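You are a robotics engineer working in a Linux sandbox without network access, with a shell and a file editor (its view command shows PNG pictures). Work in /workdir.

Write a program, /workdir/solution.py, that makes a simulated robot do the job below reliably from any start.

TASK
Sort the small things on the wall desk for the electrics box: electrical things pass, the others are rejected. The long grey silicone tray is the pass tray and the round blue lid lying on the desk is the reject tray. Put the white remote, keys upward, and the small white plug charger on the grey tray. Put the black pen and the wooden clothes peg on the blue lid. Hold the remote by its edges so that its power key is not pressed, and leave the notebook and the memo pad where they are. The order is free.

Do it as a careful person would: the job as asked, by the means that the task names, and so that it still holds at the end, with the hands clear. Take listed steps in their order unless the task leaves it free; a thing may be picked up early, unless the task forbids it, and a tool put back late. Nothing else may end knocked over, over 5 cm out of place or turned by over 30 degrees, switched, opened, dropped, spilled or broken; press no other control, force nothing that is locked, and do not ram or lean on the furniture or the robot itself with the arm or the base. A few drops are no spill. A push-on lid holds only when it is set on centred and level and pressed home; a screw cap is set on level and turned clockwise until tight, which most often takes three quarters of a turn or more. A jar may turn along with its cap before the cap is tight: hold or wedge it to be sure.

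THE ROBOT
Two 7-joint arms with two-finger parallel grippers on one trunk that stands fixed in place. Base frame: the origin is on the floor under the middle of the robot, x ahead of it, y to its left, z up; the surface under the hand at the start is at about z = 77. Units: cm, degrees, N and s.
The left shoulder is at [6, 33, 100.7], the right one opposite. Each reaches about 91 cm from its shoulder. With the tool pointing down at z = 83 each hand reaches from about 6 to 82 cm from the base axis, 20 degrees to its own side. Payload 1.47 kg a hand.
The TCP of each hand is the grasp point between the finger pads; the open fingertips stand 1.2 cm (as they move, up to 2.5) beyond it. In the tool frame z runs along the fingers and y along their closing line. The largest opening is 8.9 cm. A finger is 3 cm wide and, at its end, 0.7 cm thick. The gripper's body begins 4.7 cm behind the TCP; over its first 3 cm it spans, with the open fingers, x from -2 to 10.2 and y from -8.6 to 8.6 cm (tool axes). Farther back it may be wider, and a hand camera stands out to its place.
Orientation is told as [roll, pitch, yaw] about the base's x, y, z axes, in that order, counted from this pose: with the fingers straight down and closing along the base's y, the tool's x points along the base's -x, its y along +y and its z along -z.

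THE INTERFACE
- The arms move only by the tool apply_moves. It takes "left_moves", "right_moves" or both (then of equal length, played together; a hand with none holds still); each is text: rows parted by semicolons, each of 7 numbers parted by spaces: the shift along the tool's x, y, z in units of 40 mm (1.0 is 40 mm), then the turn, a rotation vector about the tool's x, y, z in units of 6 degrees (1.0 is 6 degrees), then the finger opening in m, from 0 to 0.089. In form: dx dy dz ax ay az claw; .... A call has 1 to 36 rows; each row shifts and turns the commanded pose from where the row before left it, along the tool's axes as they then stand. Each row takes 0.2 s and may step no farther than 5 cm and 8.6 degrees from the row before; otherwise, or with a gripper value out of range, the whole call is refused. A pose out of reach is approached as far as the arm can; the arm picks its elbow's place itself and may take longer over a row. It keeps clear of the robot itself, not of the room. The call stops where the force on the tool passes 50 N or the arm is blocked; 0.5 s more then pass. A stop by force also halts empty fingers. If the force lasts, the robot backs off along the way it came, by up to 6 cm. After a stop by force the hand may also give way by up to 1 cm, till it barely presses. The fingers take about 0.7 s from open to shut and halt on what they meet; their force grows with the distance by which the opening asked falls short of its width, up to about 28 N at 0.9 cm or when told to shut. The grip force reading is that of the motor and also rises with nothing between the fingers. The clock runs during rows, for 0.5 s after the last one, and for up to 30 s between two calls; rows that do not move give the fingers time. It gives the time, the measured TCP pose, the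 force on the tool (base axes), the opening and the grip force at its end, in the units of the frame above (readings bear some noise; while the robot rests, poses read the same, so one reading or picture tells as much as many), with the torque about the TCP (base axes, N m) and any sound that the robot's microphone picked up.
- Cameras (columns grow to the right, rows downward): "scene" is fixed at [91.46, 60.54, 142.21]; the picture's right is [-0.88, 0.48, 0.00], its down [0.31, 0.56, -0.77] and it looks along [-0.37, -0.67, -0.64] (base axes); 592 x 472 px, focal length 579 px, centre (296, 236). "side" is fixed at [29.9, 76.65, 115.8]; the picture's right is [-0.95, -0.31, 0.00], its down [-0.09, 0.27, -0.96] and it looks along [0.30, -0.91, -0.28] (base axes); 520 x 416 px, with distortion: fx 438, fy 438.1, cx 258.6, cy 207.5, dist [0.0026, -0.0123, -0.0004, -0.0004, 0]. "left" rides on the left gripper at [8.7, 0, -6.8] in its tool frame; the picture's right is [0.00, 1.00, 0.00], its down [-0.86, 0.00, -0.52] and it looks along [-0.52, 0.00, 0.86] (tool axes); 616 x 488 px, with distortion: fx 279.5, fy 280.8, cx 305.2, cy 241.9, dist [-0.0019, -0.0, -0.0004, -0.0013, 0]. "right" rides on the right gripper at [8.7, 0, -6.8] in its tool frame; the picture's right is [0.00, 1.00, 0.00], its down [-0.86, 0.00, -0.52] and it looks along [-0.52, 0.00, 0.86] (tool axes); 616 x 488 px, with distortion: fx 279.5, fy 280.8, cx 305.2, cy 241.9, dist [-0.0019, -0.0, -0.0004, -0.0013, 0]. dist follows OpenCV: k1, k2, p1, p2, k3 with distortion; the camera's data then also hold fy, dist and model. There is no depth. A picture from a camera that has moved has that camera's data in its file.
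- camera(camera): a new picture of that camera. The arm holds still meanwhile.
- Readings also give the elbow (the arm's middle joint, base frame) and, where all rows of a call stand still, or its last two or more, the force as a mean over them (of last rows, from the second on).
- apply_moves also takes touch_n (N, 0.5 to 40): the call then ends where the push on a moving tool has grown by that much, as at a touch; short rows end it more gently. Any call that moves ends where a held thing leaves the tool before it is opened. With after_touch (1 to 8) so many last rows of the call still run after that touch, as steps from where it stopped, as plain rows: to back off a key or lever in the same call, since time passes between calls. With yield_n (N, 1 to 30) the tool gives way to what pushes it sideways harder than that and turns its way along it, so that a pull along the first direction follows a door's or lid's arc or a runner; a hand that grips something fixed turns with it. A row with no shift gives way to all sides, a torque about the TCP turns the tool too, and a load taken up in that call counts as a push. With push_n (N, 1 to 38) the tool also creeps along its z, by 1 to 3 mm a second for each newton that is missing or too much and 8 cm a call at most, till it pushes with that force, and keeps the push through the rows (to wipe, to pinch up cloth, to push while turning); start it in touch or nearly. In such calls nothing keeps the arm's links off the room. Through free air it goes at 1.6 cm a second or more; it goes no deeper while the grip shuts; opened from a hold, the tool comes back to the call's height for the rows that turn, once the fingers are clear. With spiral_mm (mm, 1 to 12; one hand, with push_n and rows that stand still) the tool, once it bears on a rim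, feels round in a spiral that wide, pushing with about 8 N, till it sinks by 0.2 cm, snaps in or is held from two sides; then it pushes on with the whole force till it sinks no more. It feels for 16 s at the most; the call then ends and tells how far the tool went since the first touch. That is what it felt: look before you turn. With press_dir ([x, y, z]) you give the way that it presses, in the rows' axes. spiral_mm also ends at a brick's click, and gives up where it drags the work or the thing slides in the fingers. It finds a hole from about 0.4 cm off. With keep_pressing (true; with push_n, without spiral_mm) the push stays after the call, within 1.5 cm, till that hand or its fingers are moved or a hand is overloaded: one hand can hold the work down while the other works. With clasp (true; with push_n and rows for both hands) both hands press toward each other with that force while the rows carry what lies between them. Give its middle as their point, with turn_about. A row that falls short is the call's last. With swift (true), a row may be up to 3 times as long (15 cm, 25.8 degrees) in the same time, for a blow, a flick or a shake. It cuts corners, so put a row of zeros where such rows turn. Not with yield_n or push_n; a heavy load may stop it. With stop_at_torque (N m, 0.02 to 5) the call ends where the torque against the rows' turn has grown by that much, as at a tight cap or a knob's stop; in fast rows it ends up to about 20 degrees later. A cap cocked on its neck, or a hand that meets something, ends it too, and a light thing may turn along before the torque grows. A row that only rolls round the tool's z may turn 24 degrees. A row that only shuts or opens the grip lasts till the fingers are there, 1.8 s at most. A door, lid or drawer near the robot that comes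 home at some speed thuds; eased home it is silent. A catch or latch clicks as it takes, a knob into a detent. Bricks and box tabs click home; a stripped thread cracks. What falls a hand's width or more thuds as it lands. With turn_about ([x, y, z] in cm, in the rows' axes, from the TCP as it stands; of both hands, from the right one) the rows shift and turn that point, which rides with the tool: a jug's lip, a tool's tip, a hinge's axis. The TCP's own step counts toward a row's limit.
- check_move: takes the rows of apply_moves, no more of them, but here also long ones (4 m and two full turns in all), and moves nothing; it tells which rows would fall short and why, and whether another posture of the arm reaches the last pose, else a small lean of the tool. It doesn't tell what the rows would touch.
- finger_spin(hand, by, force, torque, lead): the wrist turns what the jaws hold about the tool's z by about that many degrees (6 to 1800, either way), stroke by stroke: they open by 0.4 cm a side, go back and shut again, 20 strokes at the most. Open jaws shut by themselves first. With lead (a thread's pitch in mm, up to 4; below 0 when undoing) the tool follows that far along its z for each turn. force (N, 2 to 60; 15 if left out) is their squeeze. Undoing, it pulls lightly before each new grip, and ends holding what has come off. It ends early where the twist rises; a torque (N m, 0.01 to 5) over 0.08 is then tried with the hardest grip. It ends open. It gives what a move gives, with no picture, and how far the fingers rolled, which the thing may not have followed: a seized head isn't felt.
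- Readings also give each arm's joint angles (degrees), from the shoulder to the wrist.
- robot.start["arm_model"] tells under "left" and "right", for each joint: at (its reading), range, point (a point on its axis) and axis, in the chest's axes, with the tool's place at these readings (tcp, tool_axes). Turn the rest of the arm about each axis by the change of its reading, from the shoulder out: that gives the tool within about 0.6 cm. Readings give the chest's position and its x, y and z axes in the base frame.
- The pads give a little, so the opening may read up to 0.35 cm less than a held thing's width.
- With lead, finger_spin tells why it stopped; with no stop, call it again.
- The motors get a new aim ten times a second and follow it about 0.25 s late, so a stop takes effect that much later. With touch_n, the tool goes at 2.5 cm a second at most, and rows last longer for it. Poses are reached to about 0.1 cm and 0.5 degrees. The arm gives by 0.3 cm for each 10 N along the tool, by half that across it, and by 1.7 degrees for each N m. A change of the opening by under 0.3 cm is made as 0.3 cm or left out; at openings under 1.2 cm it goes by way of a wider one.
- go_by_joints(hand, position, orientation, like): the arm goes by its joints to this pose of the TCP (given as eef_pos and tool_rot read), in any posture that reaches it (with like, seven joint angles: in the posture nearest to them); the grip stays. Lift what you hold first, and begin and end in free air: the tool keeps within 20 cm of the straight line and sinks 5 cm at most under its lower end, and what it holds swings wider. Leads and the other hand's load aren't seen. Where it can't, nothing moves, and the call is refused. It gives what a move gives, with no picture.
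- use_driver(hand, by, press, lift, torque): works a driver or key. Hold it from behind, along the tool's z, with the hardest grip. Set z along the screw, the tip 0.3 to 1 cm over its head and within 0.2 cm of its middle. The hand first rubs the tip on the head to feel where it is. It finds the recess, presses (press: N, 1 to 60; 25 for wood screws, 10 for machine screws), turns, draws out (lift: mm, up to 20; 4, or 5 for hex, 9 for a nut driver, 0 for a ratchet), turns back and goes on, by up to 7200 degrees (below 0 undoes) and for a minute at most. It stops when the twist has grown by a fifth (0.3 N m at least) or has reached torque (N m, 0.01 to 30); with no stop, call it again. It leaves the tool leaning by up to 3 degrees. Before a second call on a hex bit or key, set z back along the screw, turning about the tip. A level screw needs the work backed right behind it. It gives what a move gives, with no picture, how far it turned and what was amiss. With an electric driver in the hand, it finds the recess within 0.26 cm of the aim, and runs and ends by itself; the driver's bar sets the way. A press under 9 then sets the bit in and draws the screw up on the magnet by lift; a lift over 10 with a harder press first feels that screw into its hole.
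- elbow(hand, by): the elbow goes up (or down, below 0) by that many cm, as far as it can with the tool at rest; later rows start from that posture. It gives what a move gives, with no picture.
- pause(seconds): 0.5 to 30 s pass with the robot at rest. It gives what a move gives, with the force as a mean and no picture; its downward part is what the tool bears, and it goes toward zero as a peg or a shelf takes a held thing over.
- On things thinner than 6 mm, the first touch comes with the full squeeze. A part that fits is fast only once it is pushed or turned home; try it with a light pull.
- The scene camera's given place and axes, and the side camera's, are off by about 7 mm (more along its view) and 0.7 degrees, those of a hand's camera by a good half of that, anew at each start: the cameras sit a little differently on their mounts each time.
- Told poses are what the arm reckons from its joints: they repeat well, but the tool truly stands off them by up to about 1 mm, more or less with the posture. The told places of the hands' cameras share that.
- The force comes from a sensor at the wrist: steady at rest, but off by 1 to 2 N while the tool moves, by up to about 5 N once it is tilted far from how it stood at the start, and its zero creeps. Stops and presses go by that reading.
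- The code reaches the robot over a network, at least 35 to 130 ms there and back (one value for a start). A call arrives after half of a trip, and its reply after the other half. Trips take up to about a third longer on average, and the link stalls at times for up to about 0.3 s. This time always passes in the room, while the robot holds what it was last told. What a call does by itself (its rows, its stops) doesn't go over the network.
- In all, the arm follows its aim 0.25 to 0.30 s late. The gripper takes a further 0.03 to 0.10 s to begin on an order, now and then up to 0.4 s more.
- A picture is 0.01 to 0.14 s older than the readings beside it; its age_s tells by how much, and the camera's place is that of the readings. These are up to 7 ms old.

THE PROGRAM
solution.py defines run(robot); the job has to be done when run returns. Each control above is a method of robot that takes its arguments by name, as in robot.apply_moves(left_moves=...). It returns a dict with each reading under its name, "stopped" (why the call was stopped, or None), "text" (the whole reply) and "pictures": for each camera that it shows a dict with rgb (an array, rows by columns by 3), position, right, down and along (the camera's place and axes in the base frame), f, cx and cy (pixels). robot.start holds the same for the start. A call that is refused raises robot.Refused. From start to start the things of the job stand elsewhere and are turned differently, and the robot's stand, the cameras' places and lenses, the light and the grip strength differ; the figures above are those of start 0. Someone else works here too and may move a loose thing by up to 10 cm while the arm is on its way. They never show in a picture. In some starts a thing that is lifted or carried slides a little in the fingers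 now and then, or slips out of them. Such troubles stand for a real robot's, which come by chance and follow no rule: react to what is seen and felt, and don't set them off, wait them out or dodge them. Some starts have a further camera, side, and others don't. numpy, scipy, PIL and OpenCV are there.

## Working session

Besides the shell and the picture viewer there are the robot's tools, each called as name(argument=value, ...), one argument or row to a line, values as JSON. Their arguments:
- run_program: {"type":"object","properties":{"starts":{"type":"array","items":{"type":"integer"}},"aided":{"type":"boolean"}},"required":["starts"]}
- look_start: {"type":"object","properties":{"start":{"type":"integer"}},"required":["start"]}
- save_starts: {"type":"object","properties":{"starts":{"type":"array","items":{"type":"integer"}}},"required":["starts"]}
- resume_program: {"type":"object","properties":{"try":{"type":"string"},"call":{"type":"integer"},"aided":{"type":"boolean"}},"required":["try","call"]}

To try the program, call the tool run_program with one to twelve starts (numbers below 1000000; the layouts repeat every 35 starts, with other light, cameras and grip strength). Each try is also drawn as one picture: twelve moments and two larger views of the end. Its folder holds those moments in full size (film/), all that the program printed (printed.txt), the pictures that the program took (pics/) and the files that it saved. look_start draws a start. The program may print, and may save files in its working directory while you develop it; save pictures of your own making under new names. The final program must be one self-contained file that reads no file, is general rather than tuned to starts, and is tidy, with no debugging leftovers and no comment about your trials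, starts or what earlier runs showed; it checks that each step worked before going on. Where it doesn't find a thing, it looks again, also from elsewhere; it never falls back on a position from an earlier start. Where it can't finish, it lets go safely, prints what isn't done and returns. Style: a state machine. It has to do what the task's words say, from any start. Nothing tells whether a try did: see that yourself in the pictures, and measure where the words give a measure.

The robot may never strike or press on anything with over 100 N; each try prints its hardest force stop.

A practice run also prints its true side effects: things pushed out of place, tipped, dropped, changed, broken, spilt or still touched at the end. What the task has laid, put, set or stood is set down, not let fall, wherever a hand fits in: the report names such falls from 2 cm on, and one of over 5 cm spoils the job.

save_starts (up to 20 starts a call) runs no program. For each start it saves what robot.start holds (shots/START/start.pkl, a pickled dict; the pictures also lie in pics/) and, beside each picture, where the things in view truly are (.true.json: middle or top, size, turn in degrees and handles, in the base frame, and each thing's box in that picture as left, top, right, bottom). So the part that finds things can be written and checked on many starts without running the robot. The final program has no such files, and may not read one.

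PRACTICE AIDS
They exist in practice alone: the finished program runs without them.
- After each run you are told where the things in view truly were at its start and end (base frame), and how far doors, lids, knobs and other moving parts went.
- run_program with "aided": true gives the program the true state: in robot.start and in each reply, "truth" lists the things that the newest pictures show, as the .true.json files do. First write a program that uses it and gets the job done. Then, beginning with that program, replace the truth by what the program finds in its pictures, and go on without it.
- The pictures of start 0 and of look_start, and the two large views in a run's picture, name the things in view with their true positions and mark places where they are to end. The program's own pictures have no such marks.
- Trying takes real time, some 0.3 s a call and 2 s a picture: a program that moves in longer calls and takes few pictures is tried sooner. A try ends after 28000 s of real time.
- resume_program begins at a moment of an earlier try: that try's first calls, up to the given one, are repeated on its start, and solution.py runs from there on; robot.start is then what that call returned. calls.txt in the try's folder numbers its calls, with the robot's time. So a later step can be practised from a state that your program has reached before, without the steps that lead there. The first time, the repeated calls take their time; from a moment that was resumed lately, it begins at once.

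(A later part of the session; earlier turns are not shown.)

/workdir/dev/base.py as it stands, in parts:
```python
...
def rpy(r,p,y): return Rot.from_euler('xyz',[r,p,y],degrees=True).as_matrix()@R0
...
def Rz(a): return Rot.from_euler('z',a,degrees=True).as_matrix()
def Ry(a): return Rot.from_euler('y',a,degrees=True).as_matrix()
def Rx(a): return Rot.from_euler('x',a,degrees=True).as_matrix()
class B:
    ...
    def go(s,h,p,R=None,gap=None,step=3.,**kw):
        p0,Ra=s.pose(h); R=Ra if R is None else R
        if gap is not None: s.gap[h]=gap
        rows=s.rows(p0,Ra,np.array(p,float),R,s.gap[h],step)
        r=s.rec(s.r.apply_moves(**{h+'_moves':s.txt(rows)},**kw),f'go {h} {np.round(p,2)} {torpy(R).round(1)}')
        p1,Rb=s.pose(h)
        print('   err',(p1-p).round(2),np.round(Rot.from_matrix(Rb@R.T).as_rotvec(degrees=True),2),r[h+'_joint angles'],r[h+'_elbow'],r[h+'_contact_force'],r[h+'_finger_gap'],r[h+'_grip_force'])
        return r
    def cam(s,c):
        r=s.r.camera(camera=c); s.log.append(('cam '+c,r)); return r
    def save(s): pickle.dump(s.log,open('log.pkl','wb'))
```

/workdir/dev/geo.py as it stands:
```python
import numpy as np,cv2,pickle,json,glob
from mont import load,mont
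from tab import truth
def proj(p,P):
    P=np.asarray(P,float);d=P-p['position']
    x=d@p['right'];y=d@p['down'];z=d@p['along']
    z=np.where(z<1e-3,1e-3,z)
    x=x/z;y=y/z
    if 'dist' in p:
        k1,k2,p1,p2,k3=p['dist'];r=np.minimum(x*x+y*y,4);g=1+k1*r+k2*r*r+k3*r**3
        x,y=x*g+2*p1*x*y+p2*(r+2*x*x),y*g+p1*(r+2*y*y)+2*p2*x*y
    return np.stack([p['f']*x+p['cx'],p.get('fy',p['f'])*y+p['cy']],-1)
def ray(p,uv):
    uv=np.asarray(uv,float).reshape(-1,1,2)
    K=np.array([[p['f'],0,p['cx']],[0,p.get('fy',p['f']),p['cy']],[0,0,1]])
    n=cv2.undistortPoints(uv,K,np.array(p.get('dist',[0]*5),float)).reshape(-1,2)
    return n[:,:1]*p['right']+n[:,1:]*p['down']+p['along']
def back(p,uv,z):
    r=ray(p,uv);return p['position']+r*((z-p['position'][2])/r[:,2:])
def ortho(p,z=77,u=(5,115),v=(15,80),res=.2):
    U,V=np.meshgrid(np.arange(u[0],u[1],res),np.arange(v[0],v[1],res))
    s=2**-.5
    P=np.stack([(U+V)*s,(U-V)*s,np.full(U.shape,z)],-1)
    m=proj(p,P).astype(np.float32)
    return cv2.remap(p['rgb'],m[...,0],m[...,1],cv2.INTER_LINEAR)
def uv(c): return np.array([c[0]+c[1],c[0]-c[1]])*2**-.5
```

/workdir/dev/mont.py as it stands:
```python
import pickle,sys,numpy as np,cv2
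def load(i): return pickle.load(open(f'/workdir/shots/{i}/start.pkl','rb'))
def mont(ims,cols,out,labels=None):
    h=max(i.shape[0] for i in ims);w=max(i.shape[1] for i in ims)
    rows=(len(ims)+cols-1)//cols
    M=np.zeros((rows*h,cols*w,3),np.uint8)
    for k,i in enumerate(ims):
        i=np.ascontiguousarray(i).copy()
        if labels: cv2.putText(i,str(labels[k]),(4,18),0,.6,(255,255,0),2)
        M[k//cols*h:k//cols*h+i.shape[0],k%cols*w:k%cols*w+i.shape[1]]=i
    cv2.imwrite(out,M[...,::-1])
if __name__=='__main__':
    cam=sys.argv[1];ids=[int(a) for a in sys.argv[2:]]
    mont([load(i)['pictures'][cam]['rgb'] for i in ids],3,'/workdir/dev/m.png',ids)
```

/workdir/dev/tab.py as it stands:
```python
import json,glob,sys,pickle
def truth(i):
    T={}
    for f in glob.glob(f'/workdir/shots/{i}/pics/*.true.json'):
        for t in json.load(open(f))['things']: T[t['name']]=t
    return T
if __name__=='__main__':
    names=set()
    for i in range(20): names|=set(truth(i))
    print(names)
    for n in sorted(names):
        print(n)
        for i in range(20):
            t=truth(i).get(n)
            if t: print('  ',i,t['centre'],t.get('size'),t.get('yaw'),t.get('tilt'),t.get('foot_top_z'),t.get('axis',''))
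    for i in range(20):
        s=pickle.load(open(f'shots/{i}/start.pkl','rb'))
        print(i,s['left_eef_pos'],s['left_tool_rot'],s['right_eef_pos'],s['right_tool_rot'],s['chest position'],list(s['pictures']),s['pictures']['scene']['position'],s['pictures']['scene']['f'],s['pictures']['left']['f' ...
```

View /workdir/runs/002_start0/film.png

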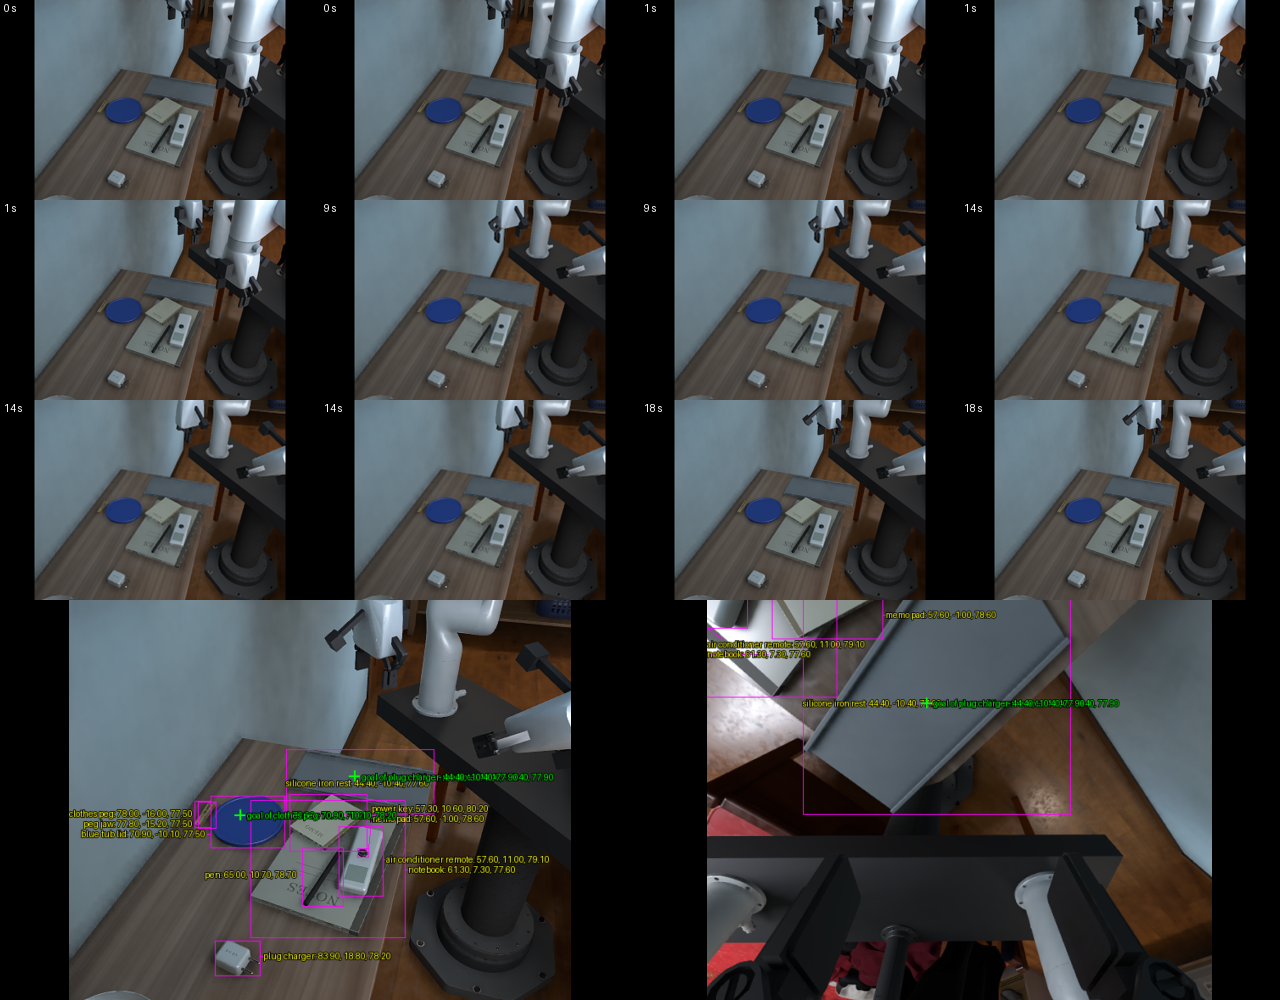

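```bash
cd /workdir/dev; python3 -c "
from geo import *
L=pickle.load(open('../runs/002_start0/log.pkl','rb'))
ims=[list(r['pictures'].values())[0]['rgb'] for t,r in L if t.startswith('cam')]
ims=[(255*(i/255.)**.7).astype(np.uint8) for i in ims[1:]]
mont(ims,3,'m.png',range(len(ims)))
"
```

```text
(no output)
```

View /workdir/dev/m.png

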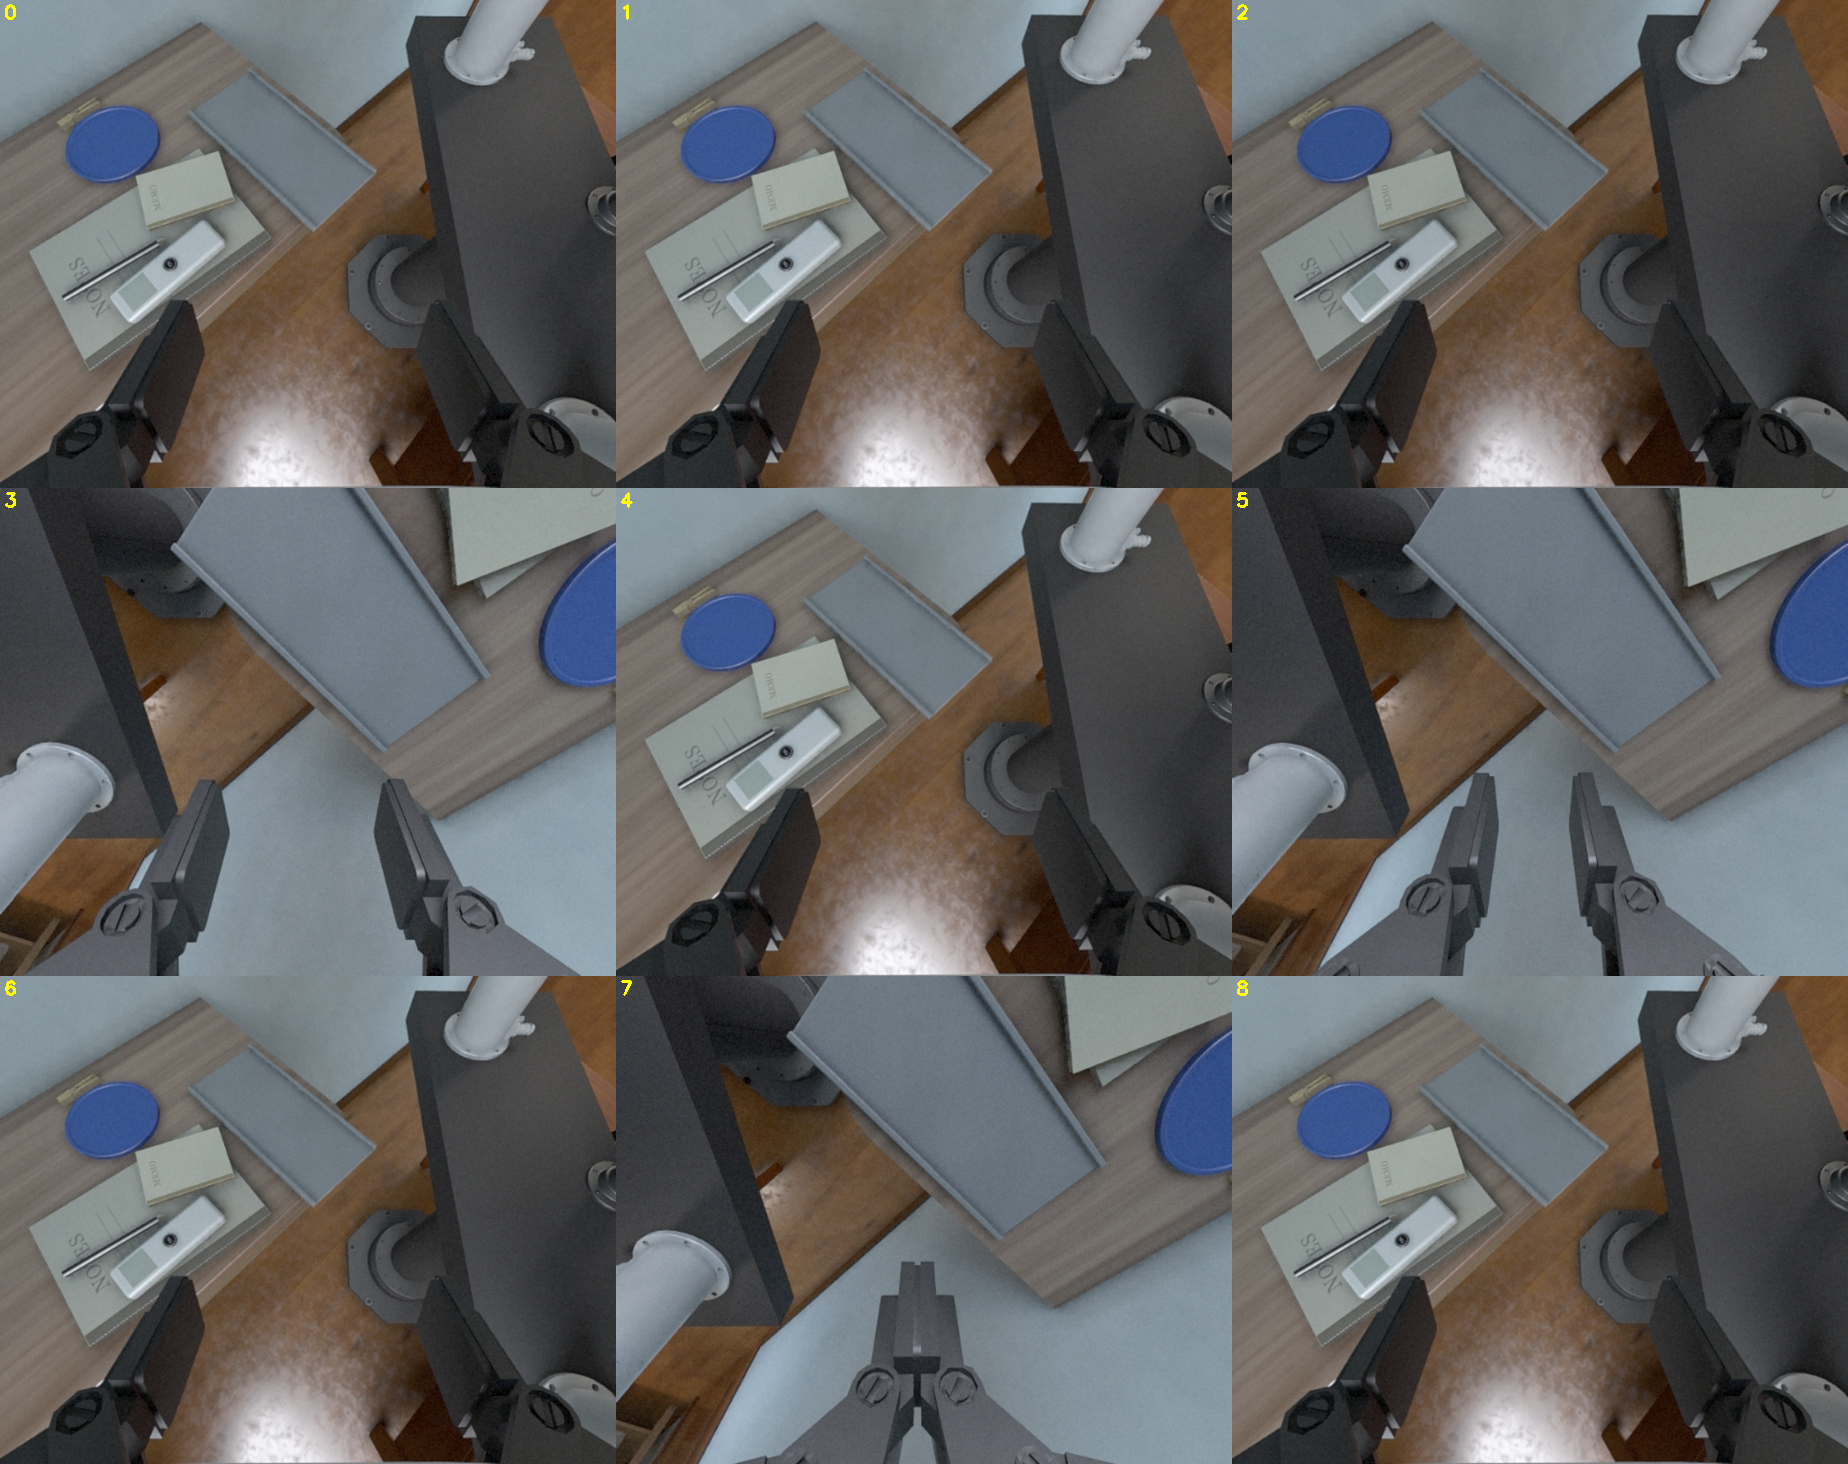

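```bash
cd /workdir; cat dev/base.py > solution.py; cat >> solution.py <<'E'
def run(robot):
    b=B(robot)
    try:
        b.go('right',[40,-12,92],rpy(0,0,0))
        b.go('left',[40,22,110],rpy(0,0,90))
        b.go('left',[40,10,108],Rx(-100)@rpy(0,0,90))
        b.cam('left')
        b.go('right',[40,-12,92],rpy(0,0,-90))
        b.cam('left')
        for g in (.03,):
            b.go('right',[40,-12,92],gap=g)
            b.cam('left')
        b.go('right',[40,-12,92],rpy(0,0,-180),gap=.03)
        b.cam('left')
        b.go('right',[40,-12,92],rpy(0,0,-270),gap=.03)
        b.cam('left')
        b.go('right',[35,-25,100],rpy(0,0,-180),gap=.089)
        b.go('left',[40,22,110],rpy(0,0,90))
        b.go('left',[55,25,110],rpy(0,0,150))
        b.go('left',[60,20,115],Rz(-40)@Ry(-100)@rpy(0,0,180))
        b.cam('left')
        b.go('left',[60,30,125],Rz(-50)@Ry(-110)@rpy(0,0,180))
        b.cam('left')
        b.go('left',[70,22,100],Rz(-10)@Ry(-30)@rpy(0,0,180))
        b.cam('left')
        b.go('left',[82,19,86],Rz(-10)@Ry(-30)@rpy(0,0,180))
        b.cam('left')
        b.go('left',[62,11,90],Rz(-10)@Ry(-10)@rpy(0,0,180))
        b.cam('left')
        b.go('left',[40,30,104],rpy(0,0,180))
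        b.go('right',[55,-15,100],Rz(10)@Ry(-20)@rpy(0,0,180))
        b.cam('right')
        b.go('right',[68,-9,86],Rz(10)@Ry(-30)@rpy(0,0,180))
        b.cam('right')
    finally: b.save()
E
```

```text
(no output)
```

run_program(
  starts=[0],
  aided=true,
)

```text
start 0: the program ran to its end; ended at 47 s after 30 calls; force stops 0; side effects: none; picture: runs/003_start0/film.png
truly, at the start (base frame, cm): air conditioner remote middle [57.6, 11.0, 79.1], turned -45.0 degrees; silicone iron rest middle [44.4, -10.4, 77.6], turned 45.0 degrees; pen middle [65.0, 10.7, 78.7], turned -55.0 degrees; blue tub lid middle [70.9, -10.1, 77.5], turned -45.0 degrees; clothes peg middle [78.0, -16.0, 77.5], turned 47.0 degrees; plug charger middle [83.9, 18.8, 78.2], turned 126.0 degrees; power key middle [57.3, 10.6, 80.2], slid to -0.0 (shut 0.0, open 0.2); notebook middle [61.3, 7.3, 77.6], turned -51.0 degrees; memo pad middle [57.6, -1.0, 78.6], turned -69.0 degrees; right desk drawer middle [62.7, 2.9, 68.0], slid to 0.0 (shut 0.0, open 28.0); peg jaw middle [77.8, -15.2, 77.5], turned to -0.0 degrees (shut 0.0, open 15.0)
truly, at the end (base frame, cm): air conditioner remote middle [57.6, 11.0, 79.1], turned -45.0 degrees; silicone iron rest middle [44.4, -10.4, 77.6], turned 45.0 degrees; pen middle [65.0, 10.7, 78.7], turned -55.0 degrees; blue tub lid middle [70.9, -10.1, 77.5], turned -45.0 degrees; clothes peg middle [78.0, -16.0, 77.5], turned 47.0 degrees; plug charger middle [83.9, 18.8, 78.2], turned 126.0 degrees; peg jaw middle [77.8, -15.2, 77.5], turned to -0.0 degrees (shut 0.0, open 15.0); memo pad middle [57.6, -1.0, 78.6], turned -69.0 degrees; notebook middle [61.3, 7.3, 77.6], turned -51.0 degrees; right desk drawer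 middle [62.7, 2.9, 68.0], slid to 0.0 (shut 0.0, open 28.0); power key middle [57.3, 10.6, 80.2], slid to -0.0 (shut 0.0, open 0.2)
truly, parts that move: power key slides from 0 (shut) to 2 (open) mm: -0 at the start, -0 to -0 on the way, -0 at the end; right desk drawer slides from 0 (shut) to 280 (open) mm: 0 at the start, 0 to 0 on the way, 0 at the end; peg jaw turns from 0 (shut) to 15 (open) degrees: -0 at the start, -0 to -0 on the way, -0 at the end; left desk drawer slides from 0 (shut) to 280 (open) mm: 0 at the start, 0 to 0 on the way, 0 at the end
92] [   0.    0. -180.] | None [] 15.5
   err [-0.05 -0.04  0.  ] [ 0.1  0.1 -0. ] [47.5, -10.5, -15.4, 136.0, -3.3, 54.2, 34.3] [6.8, -34.2, 130.4] [-0.4, -0.1, 0.0] 3.04 0.0
go right [ 40 -12  92] [ 0.  0. 90.] | None [] 18.6
   err [-0.03 -0.05  0.04] [ 0.1 -0.2  0.2] [37.3, -10.4, -5.4, 136.2, -1.2, 53.9, 122.5] [6.2, -33.49, 130.49] [0.1, 0.4, 0.1] 3.04 0.0
go right [ 35 -25 100] [   0.    0. -180.] | None [] 21.8
   err [ 0.03 -0.01  0.04] [-0.2  0.2 -0.1] [48.6, -39.3, -26.2, 141.7, -16.8, 75.5, 32.2] [-2.09, -45.7, 126.39] [-0.1, 0.4, 0.4] 8.88 0.1
go left [ 40  22 110] [ 0.  0. 90.] | None [] 25.0
   err [-0.02 -0.01  0.  ] [-0.2 -0.   0.2] [31.2, -23.6, -10.4, 117.7, -4.0, 85.5, -67.8] [0.51, 37.39, 129.58] [0.0, -0.3, 0.3] 8.88 0.1
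go left [ 55  25 110] [  0.   0. 150.] | None [] 27.3
   err [ 0.    0.   -0.12] [-0.16  0.32 -0.2 ] [21.9, 4.4, -13.4, 90.2, 1.2, 85.8, -21.8] [13.29, 31.42, 129.52] [0.0, 0.0, -0.5] 8.88 0.0
go left [ 60  20 115] [-180.   80.  -40.] | None [] 30.5
   err [0.01 0.03 0.02] [ 0.37 -0.04  0.03] [69.6, -25.8, -61.8, 134.3, 129.4, 41.8, -158.5] [6.71, 44.5, 128.22] [-0.1, 0.1, 0.0] 8.88 0.0
go left [ 60  30 125] [180.  70. -50.] | None [] 32.2
   err [-0.05 -0.04 -0.05] [-0.01  0.17  0.18] [68.2, -34.6, -70.7, 124.0, 100.3, 52.2, -133.6] [4.9, 48.99, 125.8] [0.3, 0.2, 0.0] 8.88 0.0
go left [ 70  22 100] [ -0.  30. 170.] | None [] 35.2
   err [ 0.11 -0.17  0.07] [-0.19 -0.58 -0.05] [61.6, 25.8, -59.1, 103.2, 37.9, 36.1, -24.5] [17.19, 21.79, 125.9] [0.1, 0.0, -0.2] 8.88 0.0
go left [82 19 86] [ -0.  30. 170.] | None [] 37.4
   err [-0.06  0.05 -0.18] [-0.29  0.36  0.  ] [36.5, 57.3, -40.7, 71.3, 51.6, 36.7, -25.9] [29.6, 19.8, 113.2] [0.1, 0.2, -0.2] 8.88 0.1
go left [62 11 90] [  0.  10. 170.] | None [] 39.9
   err [-0.03 -0.03  0.11] [ 0.18 -0.13 -0.17] [68.3, 34.2, -55.5, 100.8, 33.2, 52.1, -9.0] [17.01, 17.0, 123.31] [0.3, -0.1, 0.0] 8.88 0.1
go left [ 40  30 104] [  0.   0. 180.] | None [] 42.8
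   err [-0.03  0.02 -0.07] [-0.3  0.  -0.1] [131.6, 37.9, -140.1, 129.5, 23.7, 82.2, -18.5] [-1.29, 19.7, 126.31] [-0.1, 0.0, -0.4] 8.88 0.1
go right [ 55 -15 100] [  -0.   20. -170.] | None [] 45.1
   err [ 0.02 -0.07  0.01] [-0.02  0.1  -0.4 ] [54.4, -5.1, -32.3, 122.8, -10.1, 42.5, 18.4] [9.3, -33.21, 130.3] [-0.2, -0.5, -0.5] 8.88 0.0
go right [68 -9 86] [  -0.   30. -170.] | None [] 47.2
   err [0.03 0.11 0.06] [ 0.27 -0.05  0.25] [44.9, 31.9, -23.8, 107.7, 16.4, 14.0, 2.4] [21.29, -20.71, 123.0] [-0.2, 0.0, 0.2] 8.88 0.1
```

```bash
cd /workdir/dev; python3 -c "
from geo import *
L=pickle.load(open('../runs/003_start0/log.pkl','rb'))
ims=[list(r['pictures'].values())[0]['rgb'] for t,r in L if t.startswith('cam')]
ims=[(255*(i/255.)**.8).astype(np.uint8) for i in ims]
mont(ims,3,'m.png',range(len(ims)))
"
```

```text
(no output)
```

View /workdir/dev/m.png

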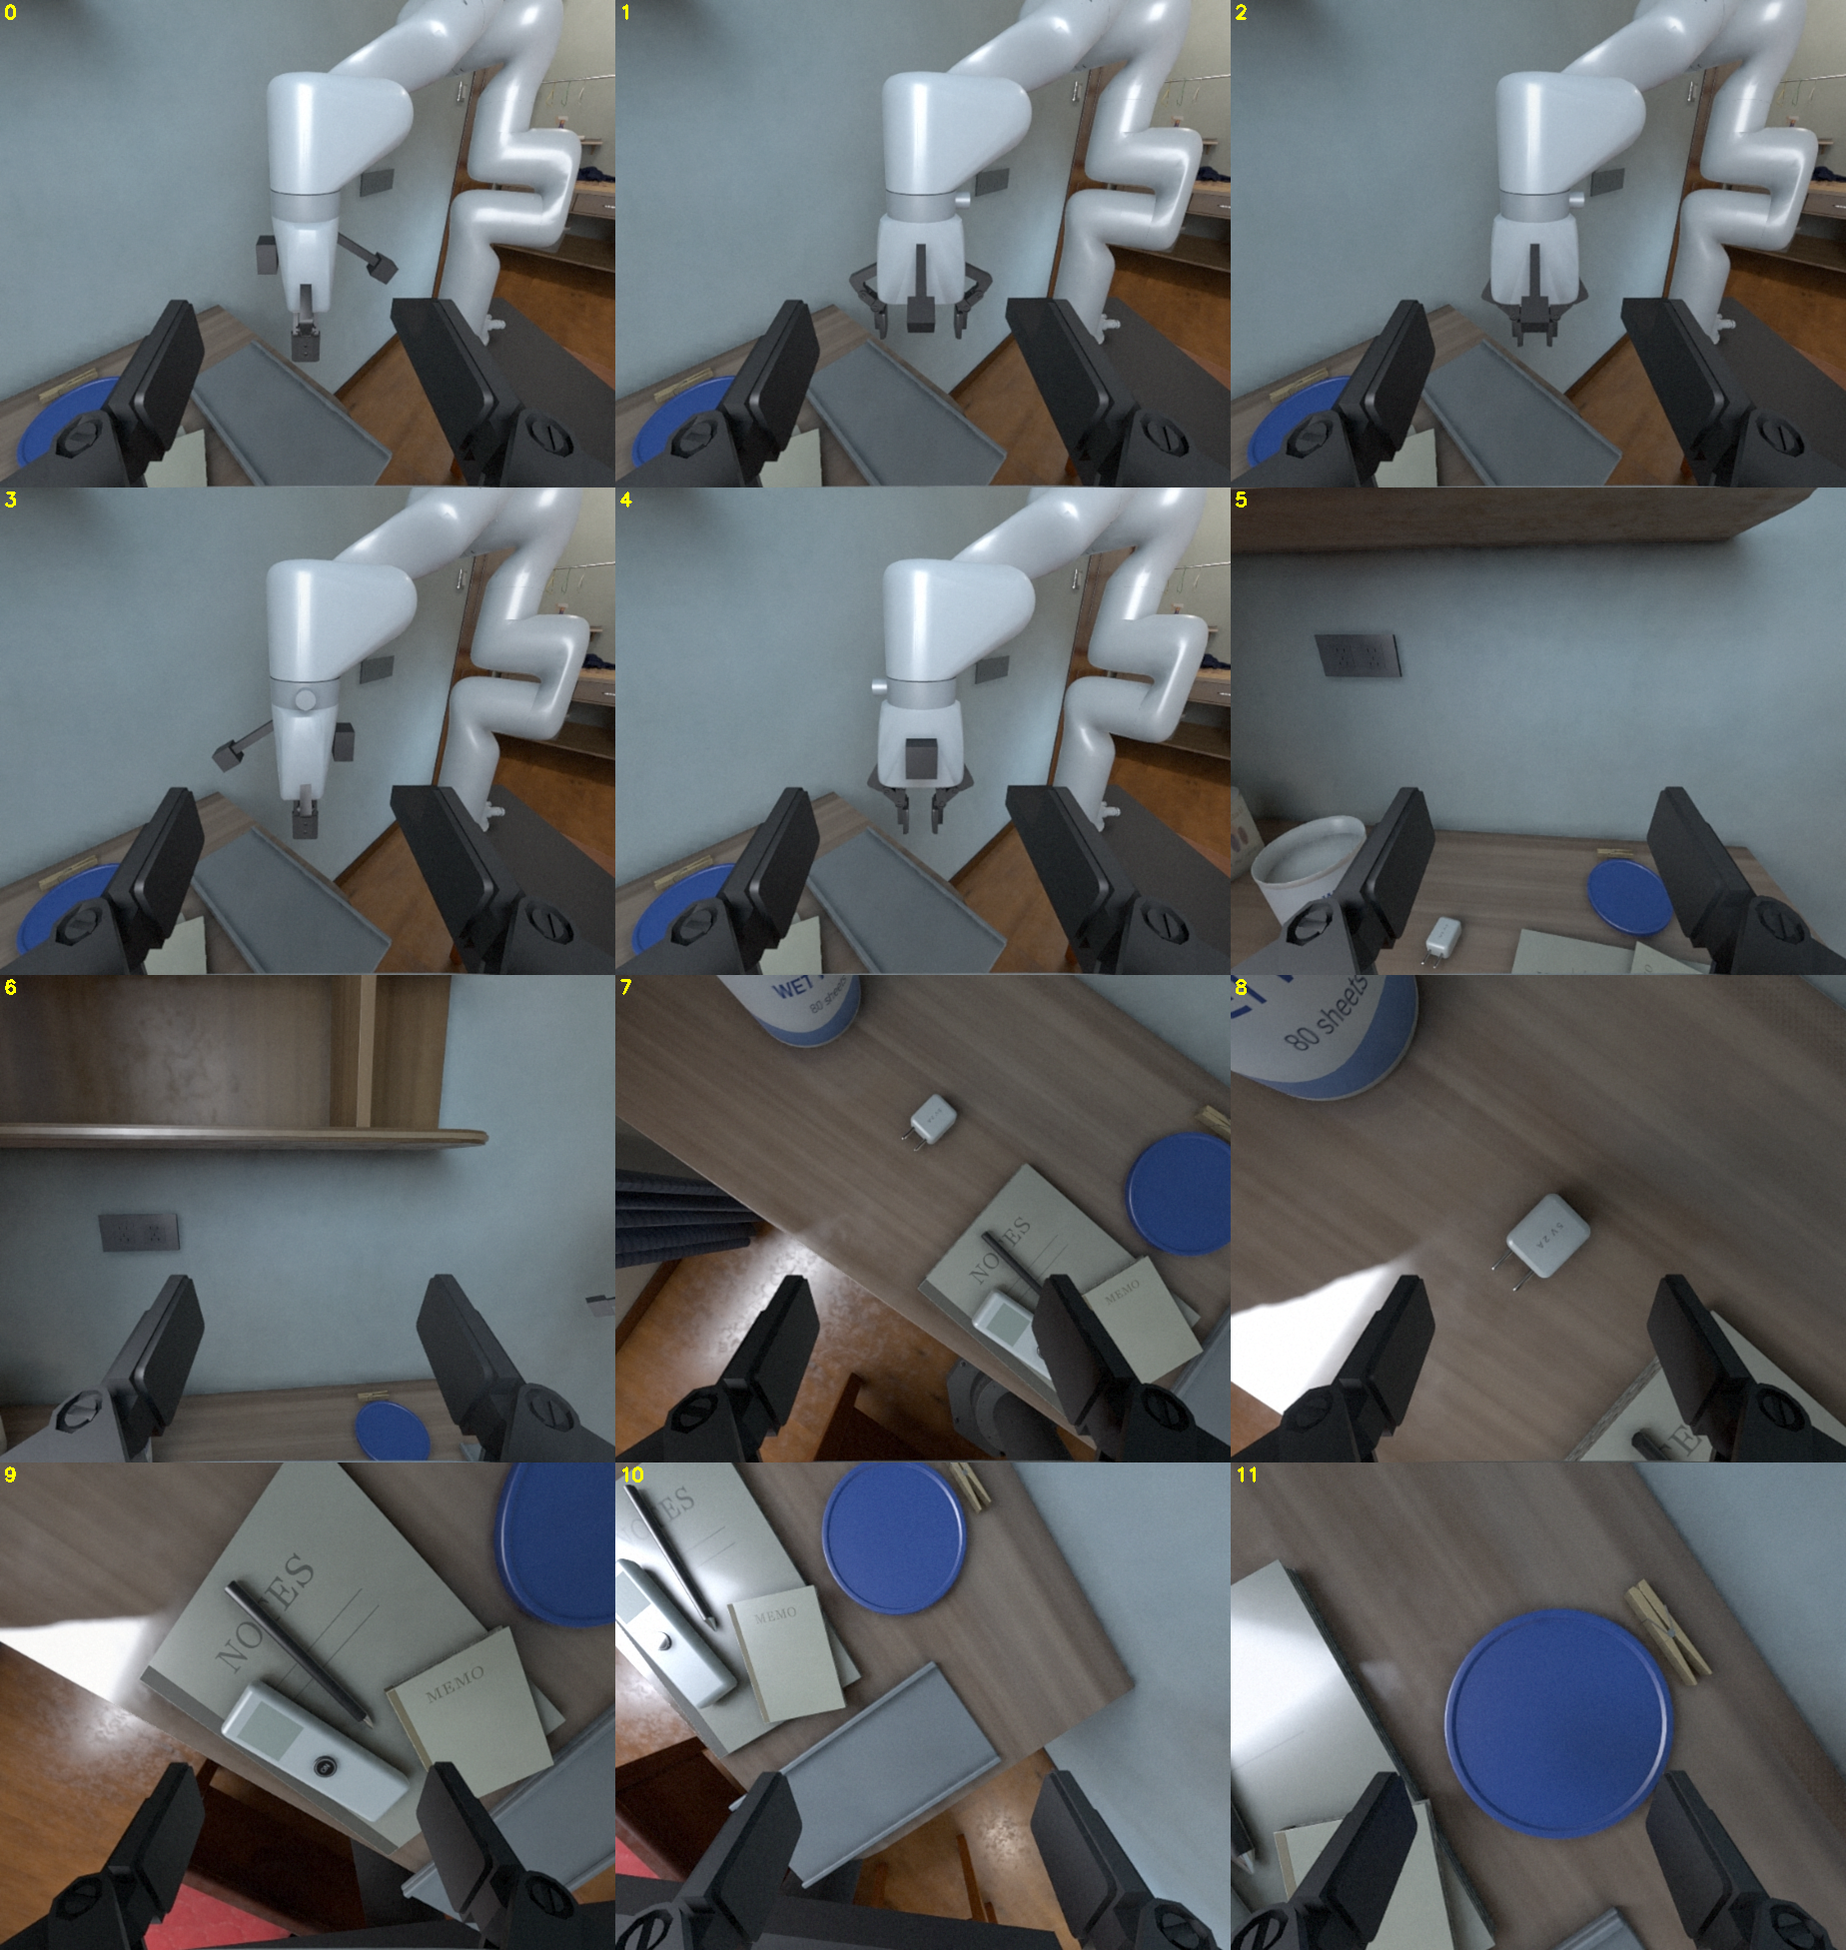

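```bash
cd /workdir/dev; cat > m1.py <<'E'
from geo import *
from base import *
L=pickle.load(open('../runs/003_start0/log.pkl','rb'))
P=[];last=None
for t,r in L:
    if t.startswith('cam'): P.append((list(r['pictures'].values())[0],last))
    else: last=r
ims=[]
for k,ax in [(0,0),(1,1),(2,1),(3,0),(4,1)]:
    p,r=P[k];pos=np.array(r['right_eef_pos']);R=rpy(*r['right_tool_rot'])
    res=.05
    A,Z=np.meshgrid(np.arange(-14,14,res),np.arange(-33,5,res))
    W=pos+A[...,None]*R[:,ax]+Z[...,None]*R[:,2]
    m=proj(p,W).astype(np.float32)
    o=cv2.remap(p['rgb'],m[...,0],m[...,1],cv2.INTER_CUBIC)
    o=(255*(o/255.)**.7).astype(np.uint8)
    for a in range(-12,13,2):
        x=int((a+14)/res); cv2.line(o,(x,0),(x,760),(0,160,0) if a else (255,0,0),1); cv2.putText(o,str(a),(x,750),0,.4,(255,255,0))
    for a in range(-32,5,2):
        y=int((a+33)/res); cv2.line(o,(0,y),(560,y),(0,160,0) if a else (255,0,0),1); cv2.putText(o,str(a),(0,y),0,.4,(255,255,0))
    ims.append(o)
mont(ims,3,'m.png')
def tri(obs):
    A=np.zeros((3,3));b=np.zeros(3)
    for p,uvp in obs:
        d=ray(p,uvp)[0];d/=np.linalg.norm(d);M=np.eye(3)-np.outer(d,d);A+=M;b+=M@p['position']
    return np.linalg.solve(A,b)
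c=tri([(P[5][0],(1735-1232,540-488)),(P[6][0],(440,1150-976))]);print('shelf back right',c,uv(c))
def onv(p,px,v):
    d=ray(p,px)[0];n=np.array([1,-1,0])/2**.5
    X=p['position']+d*(v-p['position']@n)/(d@n);return uv(X).round(1),X[2].round(1)
print(onv(P[5][0],(503,52),70.8),onv(P[5][0],(100,63),70.8),onv(P[6][0],(440,174),70.8))
for v in (40,45,50,55): print(v,onv(P[6][0],(488,162),v),onv(P[6][0],(100,170),v),onv(P[5][0],(585,0),v))
print('socket',onv(P[5][0],(85,148),70.8),onv(P[5][0],(172,190),70.8))
s=load(3)['pictures']['side']
for v in (40,45,50,55): print(v,onv(s,(296,27),v),onv(s,(100,20),v))
E
python3 m1.py
```

```text
shelf back right [ 72.02731542 -28.63347856 133.44418218] [30.68407631 71.17793002]
(array([31.1, 70.8]), np.float64(133.3)) (array([94.5, 70.8]), np.float64(133.3)) (array([30.7, 70.8]), np.float64(133.5))
40 (array([43.2, 40. ]), np.float64(133.3)) (array([81.2, 40. ]), np.float64(132.2)) (array([42.4, 40. ]), np.float64(129.0))
45 (array([39.5, 45. ]), np.float64(133.8)) (array([84.2, 45. ]), np.float64(132.5)) (array([39.1, 45. ]), np.float64(130.6))
50 (array([35.7, 50. ]), np.float64(134.2)) (array([87.2, 50. ]), np.float64(132.8)) (array([35.7, 50. ]), np.float64(132.2))
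55 (array([32., 55.]), np.float64(134.7)) (array([90.2, 55. ]), np.float64(133.0)) (array([32.4, 55. ]), np.float64(133.9))
socket (array([101.3,  70.8]), np.float64(119.9)) (array([85.9, 70.8]), np.float64(112.4))
40 (array([36.6, 40. ]), np.float64(131.1)) (array([77.4, 40. ]), np.float64(131.1))
45 (array([35.3, 45. ]), np.float64(132.2)) (array([78.4, 45. ]), np.float64(132.2))
50 (array([34., 50.]), np.float64(133.2)) (array([79.5, 50. ]), np.float64(133.2))
55 (array([32.8, 55. ]), np.float64(134.3)) (array([80.5, 55. ]), np.float64(134.3))
```

View /workdir/dev/m.png

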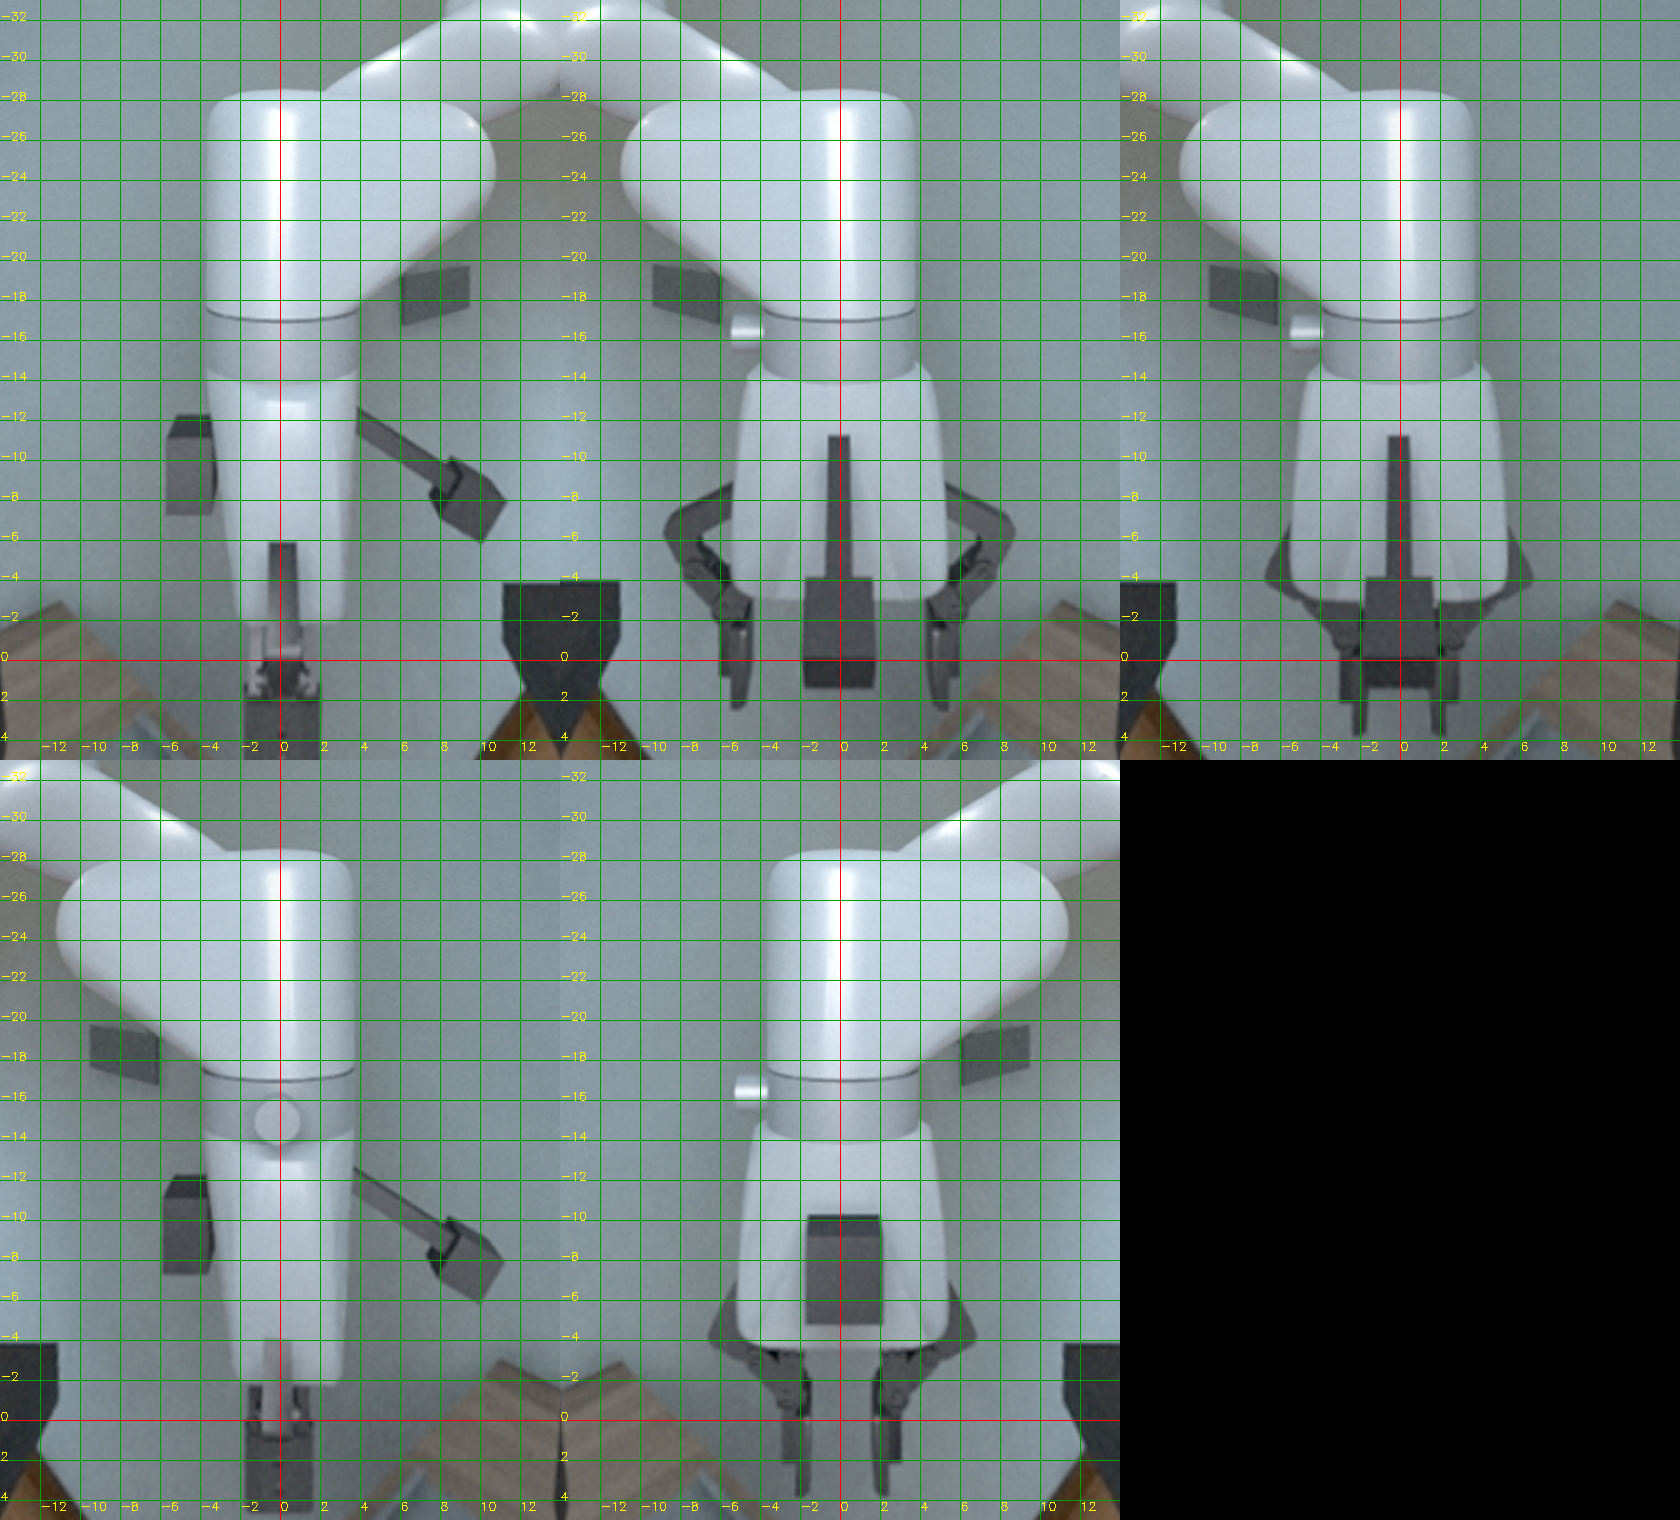

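```bash
cd /workdir/dev; cat > m2.py <<'E'
from geo import *
ims=[]
for i,c in [(0,'right'),(8,'right'),(10,'left'),(14,'left')]:
    p=load(i)['pictures'][c]
    o=cv2.resize(p['rgb'][270:488,0:616],None,fx=3,fy=3,interpolation=cv2.INTER_CUBIC)
    ims.append((255*(o/255.)**.5).astype(np.uint8))
mont(ims[:3],1,'m.png')
E
python3 m2.py
```

```text
(no output)
```

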